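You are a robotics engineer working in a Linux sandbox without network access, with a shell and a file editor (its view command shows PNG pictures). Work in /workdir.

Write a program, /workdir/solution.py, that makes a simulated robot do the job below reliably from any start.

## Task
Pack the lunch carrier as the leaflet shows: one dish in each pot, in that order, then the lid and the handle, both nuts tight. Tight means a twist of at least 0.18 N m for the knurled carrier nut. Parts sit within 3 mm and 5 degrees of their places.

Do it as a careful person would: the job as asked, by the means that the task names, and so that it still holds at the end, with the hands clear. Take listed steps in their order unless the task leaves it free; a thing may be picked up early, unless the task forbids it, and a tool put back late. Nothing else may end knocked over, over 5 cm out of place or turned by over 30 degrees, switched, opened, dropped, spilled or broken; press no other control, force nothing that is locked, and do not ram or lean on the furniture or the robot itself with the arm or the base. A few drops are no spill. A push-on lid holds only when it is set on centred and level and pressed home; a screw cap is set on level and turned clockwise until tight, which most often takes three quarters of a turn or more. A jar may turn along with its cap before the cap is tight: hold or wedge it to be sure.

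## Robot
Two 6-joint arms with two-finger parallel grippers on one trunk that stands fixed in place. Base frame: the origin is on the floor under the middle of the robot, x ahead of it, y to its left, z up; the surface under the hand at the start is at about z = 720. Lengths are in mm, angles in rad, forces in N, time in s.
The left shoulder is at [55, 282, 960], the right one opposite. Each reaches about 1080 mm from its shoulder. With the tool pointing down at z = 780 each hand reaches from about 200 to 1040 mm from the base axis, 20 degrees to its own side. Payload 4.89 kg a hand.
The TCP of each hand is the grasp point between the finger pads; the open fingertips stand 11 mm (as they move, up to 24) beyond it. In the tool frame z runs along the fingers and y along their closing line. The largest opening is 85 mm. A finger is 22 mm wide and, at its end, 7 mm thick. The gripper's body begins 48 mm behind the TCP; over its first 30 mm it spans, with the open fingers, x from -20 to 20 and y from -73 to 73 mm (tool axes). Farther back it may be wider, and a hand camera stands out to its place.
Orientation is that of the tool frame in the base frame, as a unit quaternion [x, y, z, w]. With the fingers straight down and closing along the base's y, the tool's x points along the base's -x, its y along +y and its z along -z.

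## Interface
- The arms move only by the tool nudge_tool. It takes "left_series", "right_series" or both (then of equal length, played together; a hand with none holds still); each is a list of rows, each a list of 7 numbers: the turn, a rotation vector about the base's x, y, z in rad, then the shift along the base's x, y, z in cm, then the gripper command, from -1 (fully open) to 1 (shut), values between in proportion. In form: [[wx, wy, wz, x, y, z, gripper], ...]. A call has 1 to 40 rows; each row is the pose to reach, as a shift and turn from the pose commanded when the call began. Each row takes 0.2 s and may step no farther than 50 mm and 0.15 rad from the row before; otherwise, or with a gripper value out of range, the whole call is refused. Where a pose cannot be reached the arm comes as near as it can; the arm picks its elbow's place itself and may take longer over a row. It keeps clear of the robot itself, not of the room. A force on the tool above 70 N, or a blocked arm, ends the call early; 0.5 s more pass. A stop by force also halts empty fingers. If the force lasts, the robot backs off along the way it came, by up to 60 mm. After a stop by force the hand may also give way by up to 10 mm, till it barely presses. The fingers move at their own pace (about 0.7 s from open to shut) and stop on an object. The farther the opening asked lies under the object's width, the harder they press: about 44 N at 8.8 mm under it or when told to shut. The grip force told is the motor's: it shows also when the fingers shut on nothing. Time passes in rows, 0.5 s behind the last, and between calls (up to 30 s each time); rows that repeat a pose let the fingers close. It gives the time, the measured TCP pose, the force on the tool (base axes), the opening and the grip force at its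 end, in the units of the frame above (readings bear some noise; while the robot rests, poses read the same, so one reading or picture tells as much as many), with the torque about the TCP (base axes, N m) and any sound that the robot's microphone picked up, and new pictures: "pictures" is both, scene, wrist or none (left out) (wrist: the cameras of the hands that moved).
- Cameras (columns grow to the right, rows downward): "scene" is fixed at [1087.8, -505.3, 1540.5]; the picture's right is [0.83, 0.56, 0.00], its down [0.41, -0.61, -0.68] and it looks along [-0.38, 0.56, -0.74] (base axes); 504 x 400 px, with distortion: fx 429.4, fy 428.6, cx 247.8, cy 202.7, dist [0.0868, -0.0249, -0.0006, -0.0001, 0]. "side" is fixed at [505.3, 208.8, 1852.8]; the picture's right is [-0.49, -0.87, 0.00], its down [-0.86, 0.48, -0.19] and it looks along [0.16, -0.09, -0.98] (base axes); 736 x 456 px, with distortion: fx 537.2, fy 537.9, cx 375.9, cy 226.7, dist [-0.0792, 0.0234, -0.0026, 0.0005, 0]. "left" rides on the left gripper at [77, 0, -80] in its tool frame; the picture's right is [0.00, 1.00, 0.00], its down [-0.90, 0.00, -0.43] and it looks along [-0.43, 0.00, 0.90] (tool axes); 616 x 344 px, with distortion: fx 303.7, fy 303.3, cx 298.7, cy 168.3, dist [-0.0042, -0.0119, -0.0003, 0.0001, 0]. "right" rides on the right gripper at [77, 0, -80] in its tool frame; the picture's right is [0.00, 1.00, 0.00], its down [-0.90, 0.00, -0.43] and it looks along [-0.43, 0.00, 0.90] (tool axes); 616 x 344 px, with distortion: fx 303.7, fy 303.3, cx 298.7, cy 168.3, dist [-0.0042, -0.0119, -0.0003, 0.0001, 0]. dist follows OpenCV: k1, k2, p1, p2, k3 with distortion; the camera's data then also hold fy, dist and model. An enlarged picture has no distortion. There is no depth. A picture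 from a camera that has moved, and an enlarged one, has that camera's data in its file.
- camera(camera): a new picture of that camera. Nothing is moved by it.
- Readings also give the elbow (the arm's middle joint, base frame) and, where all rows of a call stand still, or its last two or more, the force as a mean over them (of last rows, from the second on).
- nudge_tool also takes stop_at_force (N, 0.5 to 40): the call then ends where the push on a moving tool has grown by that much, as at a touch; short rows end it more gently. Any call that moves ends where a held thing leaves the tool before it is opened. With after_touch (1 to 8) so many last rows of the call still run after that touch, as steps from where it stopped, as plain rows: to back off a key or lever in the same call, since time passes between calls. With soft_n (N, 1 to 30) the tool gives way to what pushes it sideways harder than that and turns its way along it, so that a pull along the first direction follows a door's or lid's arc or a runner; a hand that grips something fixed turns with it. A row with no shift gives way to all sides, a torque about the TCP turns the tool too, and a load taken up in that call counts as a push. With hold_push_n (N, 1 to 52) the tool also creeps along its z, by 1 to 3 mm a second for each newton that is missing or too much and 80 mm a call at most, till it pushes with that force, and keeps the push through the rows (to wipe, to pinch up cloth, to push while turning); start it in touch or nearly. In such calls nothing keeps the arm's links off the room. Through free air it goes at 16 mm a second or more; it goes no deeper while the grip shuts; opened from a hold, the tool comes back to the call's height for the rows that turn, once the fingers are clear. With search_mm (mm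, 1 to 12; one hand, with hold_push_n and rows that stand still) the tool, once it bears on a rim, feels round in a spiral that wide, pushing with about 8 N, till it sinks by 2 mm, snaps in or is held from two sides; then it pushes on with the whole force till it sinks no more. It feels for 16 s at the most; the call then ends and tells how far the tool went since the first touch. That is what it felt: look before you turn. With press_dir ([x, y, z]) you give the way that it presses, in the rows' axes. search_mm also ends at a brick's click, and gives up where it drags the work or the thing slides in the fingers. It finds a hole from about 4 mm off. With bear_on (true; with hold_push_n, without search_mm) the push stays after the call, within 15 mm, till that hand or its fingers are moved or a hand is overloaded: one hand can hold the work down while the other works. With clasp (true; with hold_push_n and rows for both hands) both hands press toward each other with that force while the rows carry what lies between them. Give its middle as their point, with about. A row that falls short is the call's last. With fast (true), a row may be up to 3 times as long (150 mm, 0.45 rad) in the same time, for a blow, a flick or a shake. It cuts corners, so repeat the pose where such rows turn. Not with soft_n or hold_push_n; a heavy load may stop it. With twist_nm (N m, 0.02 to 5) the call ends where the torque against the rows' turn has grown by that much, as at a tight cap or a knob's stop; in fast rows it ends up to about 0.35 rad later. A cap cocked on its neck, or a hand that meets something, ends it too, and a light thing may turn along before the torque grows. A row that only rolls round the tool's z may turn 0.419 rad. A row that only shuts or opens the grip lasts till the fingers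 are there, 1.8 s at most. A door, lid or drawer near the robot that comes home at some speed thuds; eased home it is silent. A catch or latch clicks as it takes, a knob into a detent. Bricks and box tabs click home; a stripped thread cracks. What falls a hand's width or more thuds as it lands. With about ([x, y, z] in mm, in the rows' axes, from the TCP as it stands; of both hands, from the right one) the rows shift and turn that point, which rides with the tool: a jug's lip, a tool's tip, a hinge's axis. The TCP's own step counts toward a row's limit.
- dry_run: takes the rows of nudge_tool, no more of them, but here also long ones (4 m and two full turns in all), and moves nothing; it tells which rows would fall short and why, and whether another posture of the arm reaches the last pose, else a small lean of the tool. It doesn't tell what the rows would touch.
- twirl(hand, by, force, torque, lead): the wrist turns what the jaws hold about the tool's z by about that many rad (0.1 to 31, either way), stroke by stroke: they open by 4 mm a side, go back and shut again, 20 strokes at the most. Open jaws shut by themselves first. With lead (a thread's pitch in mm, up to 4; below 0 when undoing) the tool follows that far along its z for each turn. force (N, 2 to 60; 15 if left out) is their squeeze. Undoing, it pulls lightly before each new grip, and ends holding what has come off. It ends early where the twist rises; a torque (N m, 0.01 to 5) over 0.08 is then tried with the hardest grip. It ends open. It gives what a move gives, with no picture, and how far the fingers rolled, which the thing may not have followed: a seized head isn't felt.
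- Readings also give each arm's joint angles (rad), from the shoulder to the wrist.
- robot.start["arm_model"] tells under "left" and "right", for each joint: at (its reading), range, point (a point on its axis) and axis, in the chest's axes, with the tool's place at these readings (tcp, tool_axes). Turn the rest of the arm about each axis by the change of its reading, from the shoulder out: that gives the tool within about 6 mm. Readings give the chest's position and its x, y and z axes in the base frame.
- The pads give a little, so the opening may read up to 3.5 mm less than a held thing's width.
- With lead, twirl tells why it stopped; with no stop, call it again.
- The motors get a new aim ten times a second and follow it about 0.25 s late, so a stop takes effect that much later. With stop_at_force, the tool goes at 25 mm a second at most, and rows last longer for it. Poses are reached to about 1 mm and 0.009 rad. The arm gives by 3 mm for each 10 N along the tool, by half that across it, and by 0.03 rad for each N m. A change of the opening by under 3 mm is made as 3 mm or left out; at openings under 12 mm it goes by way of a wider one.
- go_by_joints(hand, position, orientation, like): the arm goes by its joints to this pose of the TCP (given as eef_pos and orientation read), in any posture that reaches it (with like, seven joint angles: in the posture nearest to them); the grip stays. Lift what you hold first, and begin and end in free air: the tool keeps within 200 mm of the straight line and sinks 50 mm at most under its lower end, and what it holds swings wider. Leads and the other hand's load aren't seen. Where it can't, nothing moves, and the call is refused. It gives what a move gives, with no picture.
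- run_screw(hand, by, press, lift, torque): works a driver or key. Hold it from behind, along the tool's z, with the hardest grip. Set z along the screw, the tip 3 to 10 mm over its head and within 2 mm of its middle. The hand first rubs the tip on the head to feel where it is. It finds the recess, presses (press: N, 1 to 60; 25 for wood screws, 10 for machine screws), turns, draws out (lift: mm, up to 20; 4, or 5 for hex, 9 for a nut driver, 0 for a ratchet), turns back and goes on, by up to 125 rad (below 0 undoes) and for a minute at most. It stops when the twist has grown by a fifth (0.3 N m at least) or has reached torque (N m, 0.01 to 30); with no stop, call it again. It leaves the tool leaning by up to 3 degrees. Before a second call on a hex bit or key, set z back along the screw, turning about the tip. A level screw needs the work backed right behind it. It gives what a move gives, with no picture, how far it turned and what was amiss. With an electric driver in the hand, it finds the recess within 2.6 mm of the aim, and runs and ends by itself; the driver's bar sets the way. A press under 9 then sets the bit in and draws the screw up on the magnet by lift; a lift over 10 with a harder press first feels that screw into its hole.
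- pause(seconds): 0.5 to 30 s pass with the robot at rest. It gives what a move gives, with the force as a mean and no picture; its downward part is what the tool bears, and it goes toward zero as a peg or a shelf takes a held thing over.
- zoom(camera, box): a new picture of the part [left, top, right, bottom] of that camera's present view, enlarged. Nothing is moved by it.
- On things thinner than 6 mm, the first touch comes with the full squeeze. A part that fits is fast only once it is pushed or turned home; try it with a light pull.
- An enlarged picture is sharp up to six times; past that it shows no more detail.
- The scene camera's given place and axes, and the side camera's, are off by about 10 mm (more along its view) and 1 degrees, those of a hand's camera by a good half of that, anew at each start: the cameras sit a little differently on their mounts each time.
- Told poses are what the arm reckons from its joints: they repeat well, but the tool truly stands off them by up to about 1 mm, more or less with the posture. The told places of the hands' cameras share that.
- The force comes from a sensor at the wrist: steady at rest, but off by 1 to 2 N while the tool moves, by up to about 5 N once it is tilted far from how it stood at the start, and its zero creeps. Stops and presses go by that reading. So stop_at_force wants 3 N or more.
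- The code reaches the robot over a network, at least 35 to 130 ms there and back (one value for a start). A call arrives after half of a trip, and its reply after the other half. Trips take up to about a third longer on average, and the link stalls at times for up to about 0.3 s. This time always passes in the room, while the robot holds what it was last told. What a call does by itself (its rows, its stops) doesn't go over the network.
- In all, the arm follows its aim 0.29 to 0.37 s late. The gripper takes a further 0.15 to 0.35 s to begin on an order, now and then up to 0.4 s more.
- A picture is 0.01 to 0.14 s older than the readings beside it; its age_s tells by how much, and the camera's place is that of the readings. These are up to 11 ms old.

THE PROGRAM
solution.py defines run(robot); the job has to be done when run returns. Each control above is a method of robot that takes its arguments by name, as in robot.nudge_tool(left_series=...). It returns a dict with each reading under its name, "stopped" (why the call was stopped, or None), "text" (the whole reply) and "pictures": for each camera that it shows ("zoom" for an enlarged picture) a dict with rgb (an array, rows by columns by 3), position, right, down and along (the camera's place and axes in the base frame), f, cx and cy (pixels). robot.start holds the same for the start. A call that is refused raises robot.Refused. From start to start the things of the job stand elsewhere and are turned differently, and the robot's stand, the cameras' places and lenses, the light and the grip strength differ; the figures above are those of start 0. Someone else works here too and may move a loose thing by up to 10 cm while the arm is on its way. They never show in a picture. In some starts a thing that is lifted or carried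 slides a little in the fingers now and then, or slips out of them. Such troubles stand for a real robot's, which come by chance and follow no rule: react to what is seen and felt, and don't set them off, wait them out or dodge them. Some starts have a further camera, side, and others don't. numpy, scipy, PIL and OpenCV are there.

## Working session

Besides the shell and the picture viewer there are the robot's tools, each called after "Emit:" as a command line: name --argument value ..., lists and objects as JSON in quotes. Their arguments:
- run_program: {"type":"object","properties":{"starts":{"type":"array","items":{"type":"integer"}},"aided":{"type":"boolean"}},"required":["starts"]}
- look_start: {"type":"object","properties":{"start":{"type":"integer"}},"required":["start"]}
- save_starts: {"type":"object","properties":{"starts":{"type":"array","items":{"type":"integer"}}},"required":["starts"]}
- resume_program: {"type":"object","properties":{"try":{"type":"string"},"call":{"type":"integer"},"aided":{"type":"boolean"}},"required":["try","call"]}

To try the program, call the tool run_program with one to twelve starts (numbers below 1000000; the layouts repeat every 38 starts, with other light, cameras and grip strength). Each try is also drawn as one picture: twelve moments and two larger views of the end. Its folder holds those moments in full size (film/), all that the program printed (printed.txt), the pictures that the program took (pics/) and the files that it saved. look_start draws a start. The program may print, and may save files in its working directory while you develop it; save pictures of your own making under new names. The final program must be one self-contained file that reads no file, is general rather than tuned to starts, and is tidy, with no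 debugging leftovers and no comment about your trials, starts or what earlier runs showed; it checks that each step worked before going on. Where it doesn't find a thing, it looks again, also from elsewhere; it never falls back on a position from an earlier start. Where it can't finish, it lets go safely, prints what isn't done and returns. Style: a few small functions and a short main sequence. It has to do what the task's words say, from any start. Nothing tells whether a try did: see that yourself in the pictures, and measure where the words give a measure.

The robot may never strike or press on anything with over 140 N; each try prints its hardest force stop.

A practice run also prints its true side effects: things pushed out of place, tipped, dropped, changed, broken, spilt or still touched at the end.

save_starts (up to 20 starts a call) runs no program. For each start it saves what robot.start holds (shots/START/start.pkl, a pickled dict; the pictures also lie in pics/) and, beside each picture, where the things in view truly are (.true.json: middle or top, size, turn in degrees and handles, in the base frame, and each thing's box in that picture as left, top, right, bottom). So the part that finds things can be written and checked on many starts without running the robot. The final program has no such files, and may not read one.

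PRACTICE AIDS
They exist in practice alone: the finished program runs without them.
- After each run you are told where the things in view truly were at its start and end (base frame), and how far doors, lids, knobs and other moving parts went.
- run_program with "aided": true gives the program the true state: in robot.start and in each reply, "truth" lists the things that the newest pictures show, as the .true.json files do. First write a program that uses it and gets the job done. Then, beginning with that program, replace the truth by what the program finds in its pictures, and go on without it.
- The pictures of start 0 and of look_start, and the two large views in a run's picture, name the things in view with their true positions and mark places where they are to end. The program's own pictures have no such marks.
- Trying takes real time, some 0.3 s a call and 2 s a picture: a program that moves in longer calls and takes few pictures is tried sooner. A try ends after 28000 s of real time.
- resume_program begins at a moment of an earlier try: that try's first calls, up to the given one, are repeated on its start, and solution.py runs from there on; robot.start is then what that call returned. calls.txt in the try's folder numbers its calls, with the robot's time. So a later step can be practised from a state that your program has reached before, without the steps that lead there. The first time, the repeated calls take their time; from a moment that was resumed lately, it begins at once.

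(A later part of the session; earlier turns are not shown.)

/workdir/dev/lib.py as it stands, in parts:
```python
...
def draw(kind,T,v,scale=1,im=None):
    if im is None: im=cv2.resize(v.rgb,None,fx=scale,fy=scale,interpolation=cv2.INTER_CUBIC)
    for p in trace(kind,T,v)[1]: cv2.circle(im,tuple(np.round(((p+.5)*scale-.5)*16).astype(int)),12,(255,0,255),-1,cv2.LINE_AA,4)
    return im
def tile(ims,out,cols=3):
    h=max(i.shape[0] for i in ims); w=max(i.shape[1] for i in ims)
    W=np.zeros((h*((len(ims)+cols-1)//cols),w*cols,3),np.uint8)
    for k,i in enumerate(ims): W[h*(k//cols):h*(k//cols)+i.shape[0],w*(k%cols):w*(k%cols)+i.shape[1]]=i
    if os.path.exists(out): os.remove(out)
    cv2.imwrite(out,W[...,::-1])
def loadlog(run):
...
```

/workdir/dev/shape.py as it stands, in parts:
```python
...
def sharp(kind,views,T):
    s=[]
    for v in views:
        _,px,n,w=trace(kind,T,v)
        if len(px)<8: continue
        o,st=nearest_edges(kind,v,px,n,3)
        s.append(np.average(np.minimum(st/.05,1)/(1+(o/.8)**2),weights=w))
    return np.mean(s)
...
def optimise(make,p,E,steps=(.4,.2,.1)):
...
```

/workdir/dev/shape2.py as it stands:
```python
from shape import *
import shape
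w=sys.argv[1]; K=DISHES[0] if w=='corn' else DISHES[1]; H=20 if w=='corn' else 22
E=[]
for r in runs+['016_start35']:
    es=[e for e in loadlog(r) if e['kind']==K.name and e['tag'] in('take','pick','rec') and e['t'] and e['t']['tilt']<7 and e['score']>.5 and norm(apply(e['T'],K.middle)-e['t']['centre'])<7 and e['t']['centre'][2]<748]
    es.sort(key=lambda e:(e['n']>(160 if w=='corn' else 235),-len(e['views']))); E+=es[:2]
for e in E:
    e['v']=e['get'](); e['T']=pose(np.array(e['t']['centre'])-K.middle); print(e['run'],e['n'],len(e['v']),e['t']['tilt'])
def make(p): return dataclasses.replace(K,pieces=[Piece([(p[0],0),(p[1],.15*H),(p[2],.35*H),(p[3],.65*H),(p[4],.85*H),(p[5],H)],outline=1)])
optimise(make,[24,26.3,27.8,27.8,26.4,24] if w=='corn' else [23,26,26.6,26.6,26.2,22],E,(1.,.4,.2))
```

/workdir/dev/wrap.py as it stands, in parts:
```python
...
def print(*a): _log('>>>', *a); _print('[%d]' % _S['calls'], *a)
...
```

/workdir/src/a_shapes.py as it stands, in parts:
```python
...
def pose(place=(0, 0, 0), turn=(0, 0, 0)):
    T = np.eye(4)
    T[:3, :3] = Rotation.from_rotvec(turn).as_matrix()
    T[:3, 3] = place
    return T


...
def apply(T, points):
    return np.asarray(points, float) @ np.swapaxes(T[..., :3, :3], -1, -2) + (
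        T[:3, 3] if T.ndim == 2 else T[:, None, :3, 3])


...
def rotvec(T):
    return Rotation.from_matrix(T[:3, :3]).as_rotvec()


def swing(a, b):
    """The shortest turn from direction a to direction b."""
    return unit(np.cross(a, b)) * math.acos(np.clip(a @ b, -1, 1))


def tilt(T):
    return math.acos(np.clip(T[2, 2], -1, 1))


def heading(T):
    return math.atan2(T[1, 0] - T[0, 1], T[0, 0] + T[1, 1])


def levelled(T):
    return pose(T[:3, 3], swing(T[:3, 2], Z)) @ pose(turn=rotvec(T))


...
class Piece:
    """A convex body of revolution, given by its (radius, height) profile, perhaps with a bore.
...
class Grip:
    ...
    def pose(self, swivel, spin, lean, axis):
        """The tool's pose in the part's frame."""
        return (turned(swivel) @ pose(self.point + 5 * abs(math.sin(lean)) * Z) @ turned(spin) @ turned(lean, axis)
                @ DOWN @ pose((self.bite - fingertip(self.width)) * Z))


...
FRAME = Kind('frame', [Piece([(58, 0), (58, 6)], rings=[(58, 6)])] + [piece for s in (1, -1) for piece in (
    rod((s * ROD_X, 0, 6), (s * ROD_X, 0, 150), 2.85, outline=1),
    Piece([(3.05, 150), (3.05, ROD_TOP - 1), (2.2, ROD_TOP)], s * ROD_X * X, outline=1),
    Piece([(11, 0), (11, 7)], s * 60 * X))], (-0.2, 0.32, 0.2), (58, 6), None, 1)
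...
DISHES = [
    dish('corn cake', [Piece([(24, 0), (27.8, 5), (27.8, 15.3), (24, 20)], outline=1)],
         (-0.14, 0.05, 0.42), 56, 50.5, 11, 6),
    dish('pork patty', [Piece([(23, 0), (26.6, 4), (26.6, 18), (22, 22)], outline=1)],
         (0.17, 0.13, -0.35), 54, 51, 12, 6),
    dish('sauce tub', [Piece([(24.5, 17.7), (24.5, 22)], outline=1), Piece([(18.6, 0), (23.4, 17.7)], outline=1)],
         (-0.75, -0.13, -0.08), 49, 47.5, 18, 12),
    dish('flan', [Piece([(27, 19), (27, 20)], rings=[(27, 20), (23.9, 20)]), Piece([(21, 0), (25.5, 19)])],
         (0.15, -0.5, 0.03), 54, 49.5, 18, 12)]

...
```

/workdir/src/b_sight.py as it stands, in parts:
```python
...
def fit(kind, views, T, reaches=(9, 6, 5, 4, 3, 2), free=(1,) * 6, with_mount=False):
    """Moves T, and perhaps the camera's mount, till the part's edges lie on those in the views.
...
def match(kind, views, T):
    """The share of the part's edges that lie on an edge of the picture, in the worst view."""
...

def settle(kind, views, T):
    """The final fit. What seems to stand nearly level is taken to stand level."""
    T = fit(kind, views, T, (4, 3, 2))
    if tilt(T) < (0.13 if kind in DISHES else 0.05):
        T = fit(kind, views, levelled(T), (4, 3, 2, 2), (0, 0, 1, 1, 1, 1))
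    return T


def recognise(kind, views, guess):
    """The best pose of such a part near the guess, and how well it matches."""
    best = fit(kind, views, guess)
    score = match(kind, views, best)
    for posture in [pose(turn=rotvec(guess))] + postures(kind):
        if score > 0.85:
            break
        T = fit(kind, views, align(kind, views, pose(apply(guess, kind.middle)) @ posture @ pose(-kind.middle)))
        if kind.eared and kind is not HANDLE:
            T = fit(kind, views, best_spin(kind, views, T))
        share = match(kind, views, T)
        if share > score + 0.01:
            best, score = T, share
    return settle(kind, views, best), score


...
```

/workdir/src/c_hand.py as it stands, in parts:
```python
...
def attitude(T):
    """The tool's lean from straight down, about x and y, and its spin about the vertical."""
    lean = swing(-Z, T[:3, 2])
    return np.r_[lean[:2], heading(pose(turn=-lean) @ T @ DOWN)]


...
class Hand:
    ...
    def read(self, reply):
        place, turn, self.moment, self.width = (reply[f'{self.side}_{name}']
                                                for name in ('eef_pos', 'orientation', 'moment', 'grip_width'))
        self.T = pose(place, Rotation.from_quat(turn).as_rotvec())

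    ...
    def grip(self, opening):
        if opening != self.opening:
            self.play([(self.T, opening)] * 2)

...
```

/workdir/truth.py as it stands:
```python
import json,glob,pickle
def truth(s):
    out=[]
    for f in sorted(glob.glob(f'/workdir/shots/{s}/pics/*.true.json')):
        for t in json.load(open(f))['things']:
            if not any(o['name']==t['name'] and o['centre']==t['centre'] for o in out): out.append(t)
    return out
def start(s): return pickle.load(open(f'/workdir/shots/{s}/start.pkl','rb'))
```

```bash
cd /workdir && python - <<'EOF'
s=open('dev/shape2.py').read()
s=s.replace("e['T']=pose(np.array(e['t']['centre'])-K.middle);","e['T']=pose(np.array(e['t']['centre'])-(0,0,H/2+.6));")
i=s.index('def make')
s=s[:i]+'''def make(p): return dataclasses.replace(K,pieces=[Piece([(p[0],0),(p[1],p[2]),(p[3],p[4]),(p[5],p[6]),(p[7],p[8])],outline=1)])
def sc(K,E,keep=False):
    s=[]
    for e in E:
        T=fit(K,e['v'],e['T'],(4,3,2,2),(0,0,0,1,1,0)); s.append(sharp(K,e['v'],T))
        if keep: e['T']=T
    return np.mean(s)
shape.score=sc
p=optimise(make,[26,28,4,27.8,14.5,24.8,18.5,19.2,21] if w=='corn' else [25,27,4,27,12,26,16,22,20],E,(1.,1.,.4,.2))
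K=make(p)
for e in E:
    T=fit(K,e['v'],e['T'],free=(0,0,0,1,1,1)); U=fit(K,e['v'],T); print(e['run'],e['n'],T[:3,3]+(0,0,H/2)-e['t']['centre'],'%.2f'%match(K,e['v'],T),'tilt %.0f %.2f'%(math.degrees(tilt(U)),match(K,e['v'],U)))
'''
open('dev/shape2.py','w').write(s)
EOF
cd dev && (timeout 560 python shape2.py corn > /tmp/corn.txt 2>&1 &  timeout 560 python shape2.py patty > /tmp/patty.txt 2>&1; wait); tail -n +11 /tmp/corn.txt; tail -n +13 /tmp/patty.txt
```

```text
[26.  28.   4.  27.8 14.5 24.8 18.5 19.2 21. ] 0.6610885948573373
[25.  28.   5.  27.8 14.5 24.8 18.5 19.2 21. ] 0.6641026372453979
[26.  28.   5.  27.8 14.5 25.8 18.5 19.2 23. ] 0.6732129213119536
[26.  28.   4.6 27.8 14.9 25.4 18.5 19.2 23. ] 0.690099283184394
[26.  28.   4.6 27.8 14.9 25.4 18.5 19.2 23. ] 0.690099283184394
err [[ 0.94  1.28  0.62  0.48 -0.42 -0.79  1.22  1.51  1.03  1.11]
 [ 1.38  1.51  0.32  0.58  0.18  1.37  0.69  0.59  0.73  0.24]
 [ 0.9   0.9   0.9   0.9   0.9   0.9   0.9   0.9   0.9   0.9 ]]
012_start0 149 [ 0.97  1.38 -0.71] 0.96 tilt 2 0.97
012_start0 89 [ 1.26  1.51 -0.54] 0.98 tilt 1 0.98
015_start2 150 [-0.04  0.37  0.52] 0.79 tilt 1 0.82
015_start2 90 [0.   0.46 1.01] 0.80 tilt 5 0.84
015_start19 145 [-0.23  0.14 -0.86] 0.77 tilt 4 0.72
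015_start19 90 [-1.04  1.38  0.25] 0.96 tilt 3 0.97
015_start35 150 [ 1.45  0.63 -1.16] 0.96 tilt 1 0.97
015_start35 90 [ 1.66  0.57 -0.98] 0.99 tilt 1 0.99
016_start35 4 [ 1.05  0.73 -0.64] 0.97 tilt 1 0.97
016_start35 61 [ 1.54 -0.08 -1.76] 0.85 tilt 1 0.83
[25. 27.  4. 27. 12. 26. 16. 22. 20.] 0.6985890676084469
[24. 27.  5. 27. 13. 26. 16. 23. 20.] 0.7303266200419279
[25. 27.  5. 27. 13. 26. 16. 23. 20.] 0.7335019379484762
[25.  27.   4.6 27.  13.4 26.  16.  23.  20. ] 0.7358150893452065
[25.2 27.   4.8 27.  13.4 26.  16.2 23.  20. ] 0.7404095218691866
err [[ 0.69  0.81  0.9   1.14  0.02 -0.15  0.52  0.53 -0.37  1.52  1.2   1.18]
 [ 0.81  1.   -0.67 -0.78  0.48  0.8  -0.85 -0.97  1.21  0.18  0.35 -0.  ]
 [-1.6  -1.6  -1.6  -1.6  -1.6  -1.6  -1.6  -1.6  -1.6  -1.6  -1.6  -1.6 ]]
012_start0 224 [ 0.66  0.81 -0.51] 0.99 tilt 0 0.99
012_start0 85 [ 0.75  0.99 -0.41] 0.99 tilt 0 1.00
012_start17 86 [ 0.55 -0.72  0.31] 0.96 tilt 2 0.96
012_start17 421 [ 0.63 -0.75  0.41] 0.97 tilt 2 0.97
015_start2 86 [-0.66  0.22  1.25] 0.96 tilt 3 0.96
015_start2 381 [-0.68  0.24  1.07] 0.93 tilt 4 0.95
015_start17 229 [ 0.76 -0.86 -1.1 ] 0.96 tilt 1 0.96
015_start17 86 [ 0.65 -0.95 -1.01] 0.96 tilt 0 0.95
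015_start19 86 [-0.32  1.21 -0.73] 0.99 tilt 0 0.97
015_start35 225 [ 1.61  0.18 -0.82] 0.98 tilt 1 0.98
015_start35 86 [ 1.23  0.35 -0.7 ] 0.98 tilt 2 0.99
016_start35 65 [ 1.    0.   -0.16] 0.97 tilt 2 0.97
```

```bash
cd /workdir && python - <<'EOF'
p='src/a_shapes.py'; s=open(p).read()
s=s.replace("[Piece([(24, 0), (27.8, 5), (27.8, 15.3), (24, 20)], outline=1)],\n         (-0.14, 0.05, 0.42), 56, 50.5, 11, 6)","[Piece([(26, 0), (28, 4.6), (27.8, 15), (25.4, 18.5), (19, 23)], outline=1)],\n         (-0.14, 0.05, 0.42), 56, 48, 11, 6)")
s=s.replace("[Piece([(23, 0), (26.6, 4), (26.6, 18), (22, 22)], outline=1)],\n         (0.17, 0.13, -0.35), 54, 51, 12, 6)","[Piece([(25.2, 0), (27, 4.8), (27, 13.4), (26, 16.2), (23, 20)], outline=1)],\n         (0.17, 0.13, -0.35), 54, 51, 11, 6)")
s=s.replace("(-0.75, -0.13, -0.08), 49, 47.5, 18, 12)","(-0.75, -0.13, -0.08), 49, 47, 18, 12)").replace("(0.15, -0.5, 0.03), 54, 49.5, 18, 12)","(0.15, -0.5, 0.03), 54, 47, 18, 12)")
s=s.replace('''def levelled(T):
    return pose(T[:3, 3], swing(T[:3, 2], Z)) @ pose(turn=rotvec(T))
''','''def levelled(T, pivot):
    """T turned level about this point of its own."""
    return pose(apply(T, pivot), swing(T[:3, 2], Z)) @ pose(turn=rotvec(T)) @ pose(-pivot)
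''')
open(p,'w').write(s)
p='src/b_sight.py'; s=open(p).read()
i=s.index('def settle'); j=s.index('def recognise')
s=s[:i]+'''def settle(kind, views, T):
    """The final fit. What may as well stand level is taken to stand level."""
    T = fit(kind, views, T, (6, 4, 3, 2))
    level = fit(kind, views, levelled(T, kind.middle), (6, 4, 3, 2), (0, 0, 1, 1, 1, 1))
    return level if match(kind, views, level) > match(kind, views, T) - 0.04 else T


'''+s[j:]
s=s.replace("    return settle(kind, views, best), score\n","    best = settle(kind, views, best)\n    return best, match(kind, views, best)\n")
open(p,'w').write(s)
EOF
cat > dev/t13.py <<'EOF'
from lib import *
runs=['012_start0','012_start2','012_start17','012_start35','015_start2','015_start17','015_start19','015_start35']
names=sys.argv[1].split(',')
for r in runs:
    seen={}
    for e in loadlog(r):
        if not any(e['kind'].endswith(n) for n in names) or not e['t'] or e['tag'] not in('rec','take','pick'): continue
        if norm(apply(e['T'],e['K'].middle)-e['t']['centre'])>12: continue
        key=(e['tag'],e['kind'],tuple(np.array(e['t']['centre'])//20)); seen[key]=seen.get(key,0)+1
        if seen[key]>(2 if e['tag']=='rec' else 1): continue
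        K=e['K']; v=e['get'](); t0=time.time()
        T,q=recognise(K,v,e['T0']) if e['tag']=='rec' else (lambda T:(T,match(K,v,T)))(settle(K,v,e['T']))
        err=apply(T,K.middle)-e['t']['centre']; bad=abs(math.degrees(tilt(T))-e['t']['tilt'])>4 or q<.7
        if bad or len(sys.argv)>2: print(r,e['n'],e['tag'],e['kind'],'%.2f'%q,err,'tilt %.0f true %d'%(math.degrees(tilt(T)),e['t']['tilt']),'%.1fs'%(time.time()-t0),'<<<' if bad else '')
EOF
cd dev && (python t13.py cake,patty,tub,flan,nut > /tmp/a.txt & python t13.py pot,lid,handle > /tmp/b.txt; wait); cat /tmp/a.txt /tmp/b.txt
```

```text
015_start2 82 rec sauce tub 0.83 [-1.09 -0.18  0.68] tilt 6 true 0 0.1s <<<
015_start2 90 rec corn cake 0.83 [-0.01  0.46  2.41] tilt 0 true 6 0.1s <<<
015_start2 146 rec corn cake 0.83 [-0.19  0.39  2.36] tilt 0 true 5 0.0s <<<
015_start2 150 take corn cake 0.81 [-0.12  0.37  1.99] tilt 0 true 5 0.0s <<<
015_start2 530 take flan 0.58 [-1.14  0.24  1.39] tilt 0 true 7 0.0s <<<
015_start17 82 rec sauce tub 0.87 [ 0.84 -0.25 -0.91] tilt 5 true 0 0.0s <<<
015_start17 90 rec corn cake 0.89 [ 1.18 -0.26 -0.15] tilt 17 true 21 0.2s <<<
015_start19 301 rec corn cake 0.76 [ 0.19  2.23 -0.99] tilt 12 true 0 0.6s <<<
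015_start19 309 rec corn cake 0.74 [ 0.06  2.21 -0.44] tilt 12 true 0 0.6s <<<
015_start19 318 take corn cake 0.62 [-0.05 -0.82 -1.52] tilt 0 true 0 0.0s <<<
015_start35 249 rec pork patty 0.94 [ 0.08  0.63 -0.31] tilt 5 true 0 0.0s <<<
015_start2 343 take pot 0.66 [-0.68  0.95  0.03] tilt 0 true 0 0.1s <<<
```

```bash
cd /workdir && for r in 012_start0 012_start2 012_start17 012_start35 015_start2 015_start17 015_start19 015_start35; do f=runs/$r/log.txt; [ -f $f ] || f=runs/$r/printed.txt; grep -hE "(load \['(pot|lid|handle)|left the tool)" $f | sed -E "s/frame d.*//; s/^/$r /" | cut -c1-190; done | awk '{print}' | python -c "
import sys,re,numpy as np
for l in sys.stdin:
    m=re.search(r' d \[(.*?)\] \[(.*?)\]',l)
    if not m or np.linalg.norm(np.array(m[1].split(),float))>1.6 or np.linalg.norm(np.array(m[2].split(),float))>2: print(l,end='')"
cat > dev/t12.py <<'EOF'
from lib import *
runs=['012_start0','012_start17','015_start2','015_start17','015_start35']
for K in DISHES:
  print(K.name,apply(inv(K.grip.pose(0,0,0,Y)),K.middle))
  for r in runs:
    n0=None
    for e in loadlog(r):
        if e['K'] is K and e['tag']=='check_load' and e['n']!=n0:
            n0=e['n']; v=e['get']()[0]; H=v.hand.T; out=[]
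            for free in ((0,0,0,1,1,1),(1,1,0,1,1,1)):
                T=fit(K,[v],fit(K,[v],e['T'],free=free),free=free); out+=[apply(inv(H)@T,K.middle),'%.2f tilt %.1f'%(match(K,[v],T),math.degrees(tilt(T)))]
            print(' ',r,e['n'],'lean',attitude(H)[:2],*out,'true',apply(inv(H),e['t']['centre']),e['t']['tilt'])
EOF
cd dev && python t12.py
```

```text
012_start0 [ 194   289 p69]    load ['pot 0.94', 'frame 0.89'] w 4.8 d [ 0.84 -0.16  0.1 ] [-0.28  0.36  2.23] 
012_start0 [ 300   455 p98]    stop left stopped in row 2 (left hand): the held thing left the tool;  [603.0, -223.7, 759.6] [1.0, 0.4, 1.4] 48.3 []
012_start0 [ 342   518 p109]    load ['pot 0.82', 'frame 0.87'] w 4.8 d [0.78 1.12 2.07] [ 0.11 -0.52 -0.42] 
012_start0 [ 461   692 p140]    load ['handle 0.90', 'frame 0.97'] w 17.7 d [-0.22 -0.64 -2.29] [-1.06  2.15  0.  ] 
012_start17 [ 748  1154 p205]    load ['pot 0.75', 'frame 0.97'] w 4.8 d [ 0.09 -0.27 -2.02] [-1.11  0.48  1.29] 
015_start17 [ 119   178 p49]    load ['pot 0.71', 'frame 0.96'] w 4.4 d [ 1.88 -0.49 -0.72] [-0.5   0.07 -0.17] 
015_start17 [ 199   292 p70]    load ['pot 0.90', 'frame 0.89'] w 4.8 d [-0.04  1.26  1.08] [ 1.26  0.77 -0.03] 
015_start17 [ 348   523 p110]    load ['pot 0.87', 'frame 0.99'] w 4.8 d [2.45 0.87 0.91] [ 0.2  -2.17  0.9 ] 
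015_start17 [ 460   686 p140]    load ['handle 0.88', 'frame 0.95'] w 17.7 d [ 0.21  0.7  -0.74] [ 2.83  1.7  -0.02] 
015_start17 [ 728  1128 p209]    stop right stopped in row 4 (right hand): the held thing left the tool; [930.6, -178.4, 799.8] [0.8, -0.7, -0.4] 24.0 []
015_start19 [ 119   182 p49]    load ['pot 0.88', 'frame 0.94'] w 4.8 d [0.73 1.41 0.83] [-0.39  0.18  1.1 ] 
015_start19 [ 148   232 p56]    stop left stopped in row 2 (left hand): the held thing left the tool;  [729.7, -315.0, 755.0] [0.4, -1.4, 1.3] 50.1 []
015_start19 [ 206   323 p76]    stop left stopped in row 4 (left hand): the held thing left the tool;  [729.6, -315.4, 791.8] [0.8, -0.7, 0.5] 49.2 []
015_start19 [ 264   413 p96]    stop left stopped in row 3 (left hand): the held thing left the tool;  [728.1, -318.3, 789.2] [1.1, 0.3, 0.3] 50.1 []
015_start19 [ 322   503 p116]    stop left stopped in row 3 (left hand): the held thing left the tool;  [726.3, -320.3, 789.6] [1.1, 0.3, 0.2] 50.1 []
015_start19 [ 380   593 p136]    stop left stopped in row 4 (left hand): the held thing left the tool;  [724.9, -318.6, 789.6] [2.2, -0.8, 1.1] 50.1 []
015_start35 [ 195   288 p69]    load ['pot 0.85', 'frame 0.89'] w 4.5 d [ 0.76 -1.02 -1.99] [-0.26 -0.11  1.49] 
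015_start35 [ 270   402 p89]    load ['pot 0.90', 'frame 0.78'] w 4.8 d [-0.21 -0.36 -0.32] [-2.07 -0.4  -0.18] 
015_start35 [ 344   513 p109]    load ['pot 0.81', 'frame 0.87'] w 4.8 d [1.84 0.86 0.97] [ 1.43 -5.15  1.02] 
015_start35 [ 352   525 p110]    load ['pot 0.92', 'frame 0.87'] w 4.8 d [ 0.86 -1.99 -2.91] [-2.36 -2.06  0.29] 
015_start35 [ 464   681 p140]    load ['handle 0.88', 'frame 0.90'] w 17.5 d [-0.   -0.12 -2.07] [ 0.68  1.45 -0.  ] 
corn cake [-0.    0.   13.32]
  012_start0 157 lean [ 0. -0.] [-2.18  0.4  16.26] 0.79 tilt 0.1 [-4.39  0.51 20.43] 0.96 tilt 10.3 true [ 0.02 -0.41 13.3 ] 0
  012_start17 313 lean [-0.09 -0.05] [ 0.61  0.43 12.33] 0.28 tilt 0.4 [ 1.49  0.14 10.35] 0.35 tilt 11.4 true [ 8.37 -0.19 12.81] 5
  015_start2 314 lean [ 0.08 -0.07] [-0.34  2.56 15.09] 0.67 tilt 0.3 [-2.07  2.4  18.82] 0.74 tilt 8.4 true [-0.64 -0.71 16.77] 6
  015_start17 163 lean [ 0. -0.] [-2.11  0.14 16.11] 0.74 tilt 0.2 [-4.88 -0.33 21.26] 0.97 tilt 11.2 true [ 0.3  -0.08 14.  ] 1
  015_start35 158 lean [ 0.07 -0.08] [-3.49 -0.24 18.62] 0.82 tilt 0.2 [-5.01 -0.89 21.53] 0.94 tilt 6.1 true [ 1.13 -0.04 13.96] 0
pork patty [ 0.    0.   15.23]
  012_start0 232 lean [-0. -0.] [-0.75 -0.59 16.16] 0.96 tilt 0.1 [-1.16 -0.61 17.  ] 0.97 tilt 2.8 true [ 1.68 -1.99 12.1 ] 0
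  012_start17 429 lean [ 0.15 -0.14] [-3.14  0.1  20.17] 0.96 tilt 0.1 [-2.37  0.09 18.89] 0.96 tilt 2.6 true [ 0.28 -0.17 14.53] 0
  015_start2 389 lean [ 0.08 -0.07] [-4.05  1.23 19.09] 0.97 tilt 0.4 [-3.52  1.3  18.24] 0.99 tilt 1.8 true [-1.04  0.73 15.19] 0
  015_start17 237 lean [ 0.05 -0.09] [-1.8  -0.09 17.55] 0.97 tilt 0.3 [-1.57 -0.08 17.17] 0.97 tilt 0.8 true [ 0.55  0.2  12.52] 0
  015_start35 233 lean [ 0.08 -0.07] [-2.82 -0.82 18.08] 0.93 tilt 0.0 [-2.18 -0.84 17.09] 0.97 tilt 3.5 true [ 1.32 -0.72 12.43] 0
sauce tub [ 0.    0.   16.16]
  012_start0 305 lean [-0.  0.] [ 0.57  0.   16.39] 0.50 tilt 0.1 [-1.26 -0.67 18.89] 0.93 tilt 9.1 true [ 0.51 -1.32 15.71] 9
  012_start17 631 lean [ 0.15 -0.13] [ 1.75 -0.73 17.36] 0.91 tilt 0.2 [ 1.36 -0.67 17.91] 0.93 tilt 1.0 true [ 2.41 -0.3  16.44] 0
  015_start2 464 lean [ 0.07 -0.07] [-0.09  0.81 17.58] 0.90 tilt 0.3 [-0.7   0.79 18.36] 0.94 tilt 1.2 true [ 0.09  0.31 16.67] 0
  015_start17 312 lean [ 0.04 -0.08] [ 0.36 -0.39 16.95] 0.98 tilt 0.2 [-0.01 -0.39 17.37] 0.99 tilt 0.6 true [ 1.41  0.35 15.03] 0
  015_start35 308 lean [ 0.14 -0.14] [ 1.6  -0.58 17.1 ] 0.90 tilt 0.1 [ 1.26 -0.63 17.51] 0.92 tilt 0.7 true [ 3.28 -0.12 15.25] 0
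flan [ 0.    0.   16.23]
  012_start0 387 lean [-0. -0.] [-2.56  0.6  20.42] 0.56 tilt 0.2 [-4.3   0.17 22.24] 0.61 tilt 2.8 true [-0.2  -1.54 16.61] 6
  015_start2 561 lean [-0.05 -0.2 ] [-0.53  0.18 21.93] 0.67 tilt 0.2 [-3.86  0.45 25.54] 0.75 tilt 2.7 true [ 1.86  0.36 19.22] 0
  015_start17 386 lean [ 0.02 -0.1 ] [ 0.19  1.29 17.65] 0.59 tilt 0.4 [-9.06  0.21 26.45] 0.80 tilt 10.6 true [ 0.23  0.45 16.76] 7
  015_start35 390 lean [ 0.05 -0.2 ] [-4.9  -0.88 22.46] 0.66 tilt 0.4 [-4.8  -1.03 23.47] 0.59 tilt 4.5 true [ 2.67 -0.51 15.07] 2
```

```bash
cd /workdir && f=runs/012_start17/printed.txt; grep -nE "Trying|stop|PACK|PLAN|load|release" $f | cut -c1-210 | sed -n 1,75p
```

```text
18:[  99   150 p43] PACK pot
19:[  99   150 p43] PLAN frame 1 ('left', array([-0.  ,  0.  , -0.04]), array([ 0.  , -0.  , -1.41])) 0.1s
22:[ 114   175 p46]    release frame [838.23  30.67 731.04] gf 39.7
23:[ 118   181 p46] PLAN pot 1 ('left', array([ 0.  ,  0.  , -1.63]), array([ 0.  ,  0.  , -1.42])) 0.3s
27:Trying again: the frame was not where it had been.
30:[ 150   221 p61] PLAN frame 1 ('left', array([-0.  ,  0.  ,  0.75]), array([-0.  ,  0.  ,  0.16])) 0.1s
33:[ 165   250 p64]    release frame [853.8   11.24 732.1 ] gf 40.6
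34:[ 169   256 p64] PLAN pot 1 ('left', array([-0.1 ,  0.01,  1.51]), array([-0.11, -0.02,  1.73])) 0.3s
38:[ 189   285 p70]    load ['pot 0.93', 'frame 0.90'] w 4.8 d [ 1.06  0.31 -0.49] [0.45 0.42 1.63] frame d [0.19 0.15] |  [-0.2 -0.2 -0.5] yaw 0.0 tilt 0.7 |  [ 0.8 -0.1 -1.1] yaw 0.4 tilt 0.0
39:[ 195   299 p70]    release pot [-0.59  0.09  6.11] gf 37.9
42:[ 207   316 p74] PACK corn cake
43:[ 207   316 p74] PLAN frame 1 ('left', array([ 0.04, -0.09,  0.46]), array([-0.01, -0.1 , -0.13])) 0.1s
46:[ 222   340 p77]    release frame [863.3   19.33 731.28] gf 40.4
47:[ 226   347 p77] PLAN corn cake 1 ('left', array([-0.04, -0.3 , -0.  ]), array([-0.01,  0.  ,  0.39])) 1.6s
51:Trying again: the frame was not where it had been.
54:[ 259   390 p92] PLAN frame 1 ('left', array([ 0.02, -0.1 ,  0.2 ]), array([-0.02, -0.1 , -0.19])) 0.1s
56:Trying again: the frame has shifted.
59:[ 273   412 p98] PLAN frame 1 ('left', array([ 0.04, -0.2 ,  0.21]), array([-0.04, -0.2 , -0.19])) 0.1s
62:[ 289   439 p101]    release frame [869.05  22.09 732.14] gf 40.1
63:[ 293   445 p101] PLAN corn cake 1 ('left', array([-0.01, -0.24, -0.26]), array([-0.09, -0.03,  1.91])) 1.7s
67:[ 313   477 p107]    load ['corn cake 0.71', 'frame 0.88'] w 49.6 d [-5.71 -0.39 -3.15] [ 0. -0.  0.] frame d [-0.79 -0.13] |  [-1.3  1.7 -6.5] yaw 0.0 tilt -4.6 |  [-0.5  0.3 -0.6] yaw 0.3 tilt 0.0
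68:[ 317   484 p107]    release corn cake [ 0.71  0.44 12.44] gf 2.6
71:[ 329   501 p111] PACK pot
72:[ 329   501 p111] PLAN frame 1 ('left', array([ 0.01, -0.1 ,  0.13]), array([-0.01, -0.1 , -0.07])) 0.1s
75:[ 344   523 p114]    release frame [859.57  22.6  731.85] gf 39.7
76:[ 348   530 p114] PLAN pot 1 ('left', array([ 0.  ,  0.  , -0.14]), array([-0.  ,  0.  , -1.64])) 0.3s
81:[ 372   561 p122]    load ['pot 0.92', 'frame 0.87'] w 4.8 d [-0.29 -1.07 -0.81] [-0.19  0.2  -0.35] frame d [-0.31 -0.23] |  [ 0.9 -0.8 -0.4] yaw 0.8 tilt 0.2 |  [ 0.6  0.2 -0.9] yaw 0.0 tilt 0.0
82:[ 377   574 p122]    stop left stopped in row 6 (left hand): the force on the tool changed  [822.2, 18.1, 815.3] [-0.2, 0.1, 0.4] 4.8 []
83:[ 377   574 p122]    release pot [ 0.02  0.26 40.66] gf 37.9
86:[ 389   589 p126] PACK pork patty
87:[ 389   589 p126] PLAN frame 1 ('left', array([ 0.01, -0.1 ,  0.15]), array([-0.02, -0.1 , -0.25])) 0.1s
90:[ 404   611 p129]    release frame [864.7   26.13 732.  ] gf 40.1
91:[ 408   618 p129] PLAN pork patty 1 ('right', array([-0. , -0.2,  0. ]), array([ 0.11, -0.17,  0.55])) 0.6s
95:[ 429   653 p135]    load ['pork patty 0.95', 'frame 0.89'] w 50.8 d [ 3.95  0.89 -2.56] [-0. -0.  0.] frame d [-0.37 -0.21] |  [ 2.7  3.2 -5.2] yaw 0.0 tilt 0.1 |  [ 0.  -0.4  0.8] yaw 0.2 tilt 0.0
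96:[ 433   660 p135]    release pork patty [-0.42  0.18 45.23] gf 3.8
99:[ 445   675 p139] PACK pot
100:[ 445   675 p139] PLAN frame 1 ('left', array([ 0.  , -0.1 ,  0.02]), array([-0.02, -0.1 , -0.17])) 0.1s
103:[ 461   702 p142]    release frame [862.64  25.02 731.5 ] gf 40.2
104:[ 465   709 p142] PLAN pot 1 ('left', array([-0.  ,  0.  ,  0.22]), array([-0.  ,  0.  , -1.74])) 0.2s
108:[ 485   738 p148]    load ['pot 0.89', 'frame 0.79'] w 4.8 d [ 0.37 -0.24 -0.25] [ 0.5  -0.65  0.15] frame d [ 0.51 -1.22] |  [ 0.7 -0.2 -1.5] yaw 0.8 tilt 0.8 |  [ 4.2 -0.4 -0.4] yaw 3.6 tilt 0.0
109:[ 488   743 p148]    stop left stopped in row 9 (left hand): the force on the tool changed  [830.9, 19.3, 916.6] [-0.1, -0.4, -0.2] 4.8 []
110:[ 491   746 p149]    load ['pot 0.91', 'frame 0.74'] w 4.8 d [-0.28 -0.16  0.27] [-0.04  0.84 -0.08] frame d [ 0.28 -0.33] |  [ 0.5 -0.1 -1.6] yaw 0.6 tilt -1.3 |  [ 4.5 -0.7 -0.4] yaw 3.6 tilt 0.0
111:[ 494   751 p149]    stop left stopped in row 8 (left hand): the force on the tool changed  [830.5, 17.7, 917.7] [-0.5, 0.2, -0.1] 4.8 []
112:[ 497   754 p150]    load ['pot 0.91', 'frame 0.78'] w 4.8 d [-0.19 -0.02  0.18] [-0.1   0.09  0.08] frame d [-0.26  0.29] |  [ 0.7 -0.3 -0.9] yaw 0.5 tilt -0.7 |  [ 4.2 -0.5 -0.4] yaw 3.6 tilt 0.0
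113:[ 500   759 p150]    stop left stopped in row 8 (left hand): the force on the tool changed  [831.9, 18.6, 917.7] [-0.8, -0.5, 0.1] 4.8 []
114:[ 503   762 p151]    load ['pot 0.91', 'frame 0.77'] w 4.8 d [-0.05  0.33 -0.13] [ 0.03  0.2  -0.13] frame d [ 0.19 -0.12] |  [ 0.3 -1.2 -0.8] yaw 0.6 tilt -0.8 |  [ 4.4 -0.6 -0.4] yaw 3.6 tilt 0.0
115:[ 506   767 p151]    stop left stopped in row 8 (left hand): the force on the tool changed  [830.0, 18.2, 917.5] [-0.6, 0.2, -0.1] 4.8 []
116:[ 509   770 p152]    load ['pot 0.91', 'frame 0.79'] w 4.8 d [ 0.08 -0.15  0.05] [-0.07  0.26  0.02] frame d [-0.05  0.18] |  [ 0.9 -0.2 -1.2] yaw 0.7 tilt -0.8 |  [ 4.4 -0.4 -0.4] yaw 3.6 tilt 0.0
117:[ 512   775 p152]    stop left stopped in row 9 (left hand): the force on the tool changed  [830.9, 17.1, 916.8] [-1.2, 0.1, -0.2] 4.8 []
118:[ 515   778 p153]    load ['pot 0.91', 'frame 0.80'] w 4.8 d [-0.18 -0.02  0.06] [0.02 0.27 0.01] frame d [-0.21 -0.02] |  [ 0.2 -0.3 -1.4] yaw 0.7 tilt -0.9 |  [ 4.2 -0.4 -0.4] yaw 3.6 tilt 0.0
119:[ 518   784 p153]    stop left stopped in row 9 (left hand): the force on the tool changed  [831.0, 19.4, 917.4] [-0.7, 0.0, -1.3] 4.8 []
120:Trying again: the pot does not go home.
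121:[ 523   794 p153]    stop left stopped in row 8 (left hand): the force on the tool changed  [739.1, 341.1, 791.8] [-0.2, -0.2, 0.8] 0.0 []
122:[ 523   794 p153]    release pot [727.81 393.   748.1 ] gf 30.6
125:[ 535   810 p157] PLAN frame 1 ('left', array([ 0.01, -0.1 ,  0.06]), array([-0.01, -0.1 , -0.13])) 0.1s
128:[ 550   834 p160]    release frame [869.91  26.27 732.37] gf 40.7
129:[ 554   842 p160] PLAN pot 1 ('left', array([-0.  ,  0.  ,  0.22]), array([ 0. , -0. , -1.7])) 0.2s
133:[ 574   870 p166]    load ['pot 0.94', 'frame 0.85'] w 4.8 d [-0.79 -0.75  1.03] [-0.06  0.04 -0.46] frame d [-0.78 -0.54] |  [ 0.4 -1.  -0.4] yaw 0.3 tilt 0.4 |  [ 0.3 -0.2 -0.4] yaw 0.7 tilt 0.0
134:[ 579   881 p166]    release pot [-0.44  0.11 74.  ] gf 38.3
137:[ 591   896 p170] PACK sauce tub
138:[ 591   896 p170] PLAN frame 1 ('left', array([ 0.  , -0.1 ,  0.03]), array([-0.02, -0.1 , -0.17])) 0.1s
141:[ 606   918 p173]    release frame [871.99  28.14 732.02] gf 40.1
142:[ 610   925 p173] PLAN sauce tub 1 ('right', array([ 0. , -0.2, -0. ]), array([ 0.13, -0.16,  0.63])) 1.2s
146:[ 631   963 p179]    load ['sauce tub 0.90', 'frame 0.92'] w 47.9 d [ 0.98  0.06 -0.88] [ 0.  0. -0.] frame d [ 0.17 -0.19] |  [ 1.7  1.3 -1.5] yaw 0.0 tilt 0.2 |  [ 1.  -0.1  1. ] yaw 0.6 tilt 0.0
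147:[ 635   970 p179]    release sauce tub [ 0.09  0.41 80.24] gf 1.4
150:[ 647   983 p183] PACK pot
151:[ 647   983 p183] PLAN frame 1 ('left', array([-0.  , -0.1 , -0.01]), array([-0.02, -0.1 , -0.2 ])) 0.1s
154:[ 663  1012 p186]    release frame [863.13  28.79 731.93] gf 40.0
155:[ 667  1019 p186] PLAN pot 1 ('left', array([ 0.3 , -0.04,  1.45]), array([ 0.29, -0.06,  1.37])) 0.1s
159:[ 685  1048 p191]    stop left  [826.5, 24.3, 970.3] [-0.2, 0.0, -1.2] 4.8 ['left hand out of reach, approached as far as the arm can: row 1 (row 1: joint 3 at its end (1 is at the shoulder); short by 11.0 
160:Trying again: the left arm fell short.
161:[ 690  1059 p191]    stop left stopped in row 9 (left hand): the force on the tool changed  [883.5, 428.0, 774.5] [0.0, 0.0, 0.9] 4.8 []
162:[ 690  1059 p191]    release pot [936.13 426.12 729.48] gf 38.8
165:[ 702  1076 p195] PLAN frame 1 ('left', array([ 0.  , -0.1 ,  0.03]), array([-0.02, -0.1 , -0.16])) 0.1s
168:[ 717  1099 p198]    release frame [861.06  30.11 732.56] gf 40.5
```

```bash
cd /workdir && cat > dev/t14.py <<'EOF'
from lib import *
ims=[]
for r in ['015_start2','015_start17','015_start19','015_start35']:
    L=loadlog(r); ns=set()
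    for i,e in enumerate(L):
        if e['K'] is FRAME and e['tag'] in('measure','check_load') and e['t']:
            d=apply(e['T'],FRAME.middle)-e['t']['centre']; y=(math.degrees(heading(e['T']))-e['t']['yaw']+90)%180-90
            if norm(d[:2])>2.5 or abs(y)>1.5 or abs(d[2])>2.5 or e['score']<.7:
                print(r,e['n'],e['tag'],'%.2f'%e['score'],d,'%.1f'%y)
                if (r,e['n']) in(('015_start2',871),('015_start17',498),('015_start2',885)) or (e['tag']=='measure' and r=='015_start2' and len(ims)<4):
                    if e['n'] not in ns: ns.add(e['n']); ims+=[draw(FRAME,e['T'],v) for v in e['get']()]
tile(ims[:9],'/tmp/a.png',3)
EOF
cd dev && python t14.py | awk 'NR<=22 || NR%6==0'
```

```text
015_start2 864 measure 0.84 [-1.24  0.72  0.62] -3.1
015_start2 864 measure 0.85 [-1.18  0.74  0.49] -3.0
015_start2 872 measure 0.58 [ 4.18  0.53 -0.11] -4.2
015_start2 872 measure 0.77 [-1.63  0.97  1.51] -4.2
015_start2 885 check_load 0.62 [ 0.34 -3.51  1.51] -3.2
015_start2 891 check_load 0.73 [ 0.65 -2.91  1.51] -3.2
015_start2 897 check_load 0.74 [ 1.06 -1.93  1.51] -3.2
015_start2 904 check_load 0.71 [ 0.99 -1.45  1.51] -3.2
015_start2 911 check_load 0.67 [ 1.03 -1.52  1.51] -3.2
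015_start2 918 check_load 0.70 [ 1.   -1.5   1.51] -3.2
015_start2 933 measure 0.86 [-1.42  0.41  2.83] 0.9
015_start2 942 measure 0.85 [-1.24  1.19  1.17] -1.6
015_start2 942 measure 0.84 [-1.44  1.06  1.81] -2.1
015_start2 955 check_load 0.65 [-1.09 -5.62  1.17] -1.6
015_start2 962 check_load 0.64 [-1.46 -4.7   1.17] -1.6
015_start2 969 check_load 0.67 [-1.83 -4.83  1.17] -1.6
015_start2 975 check_load 0.71 [-2.14 -4.78  1.17] -1.6
015_start2 981 check_load 0.68 [-2.08 -4.46  1.17] -1.6
015_start2 987 check_load 0.65 [-1.88 -4.55  1.17] -1.6
015_start2 1000 measure 0.53 [-2.45 -3.    6.63] 0.2
015_start2 1008 measure 0.82 [-1.07  0.53  1.05] -2.0
015_start17 139 measure 0.42 [ 0.22  0.74 -1.79] 10.2
015_start17 175 measure 0.46 [ 0.28  0.95 -1.85] 10.1
015_start17 654 check_load 0.00 [ 0.68 -0.5  -0.92] 0.2
```

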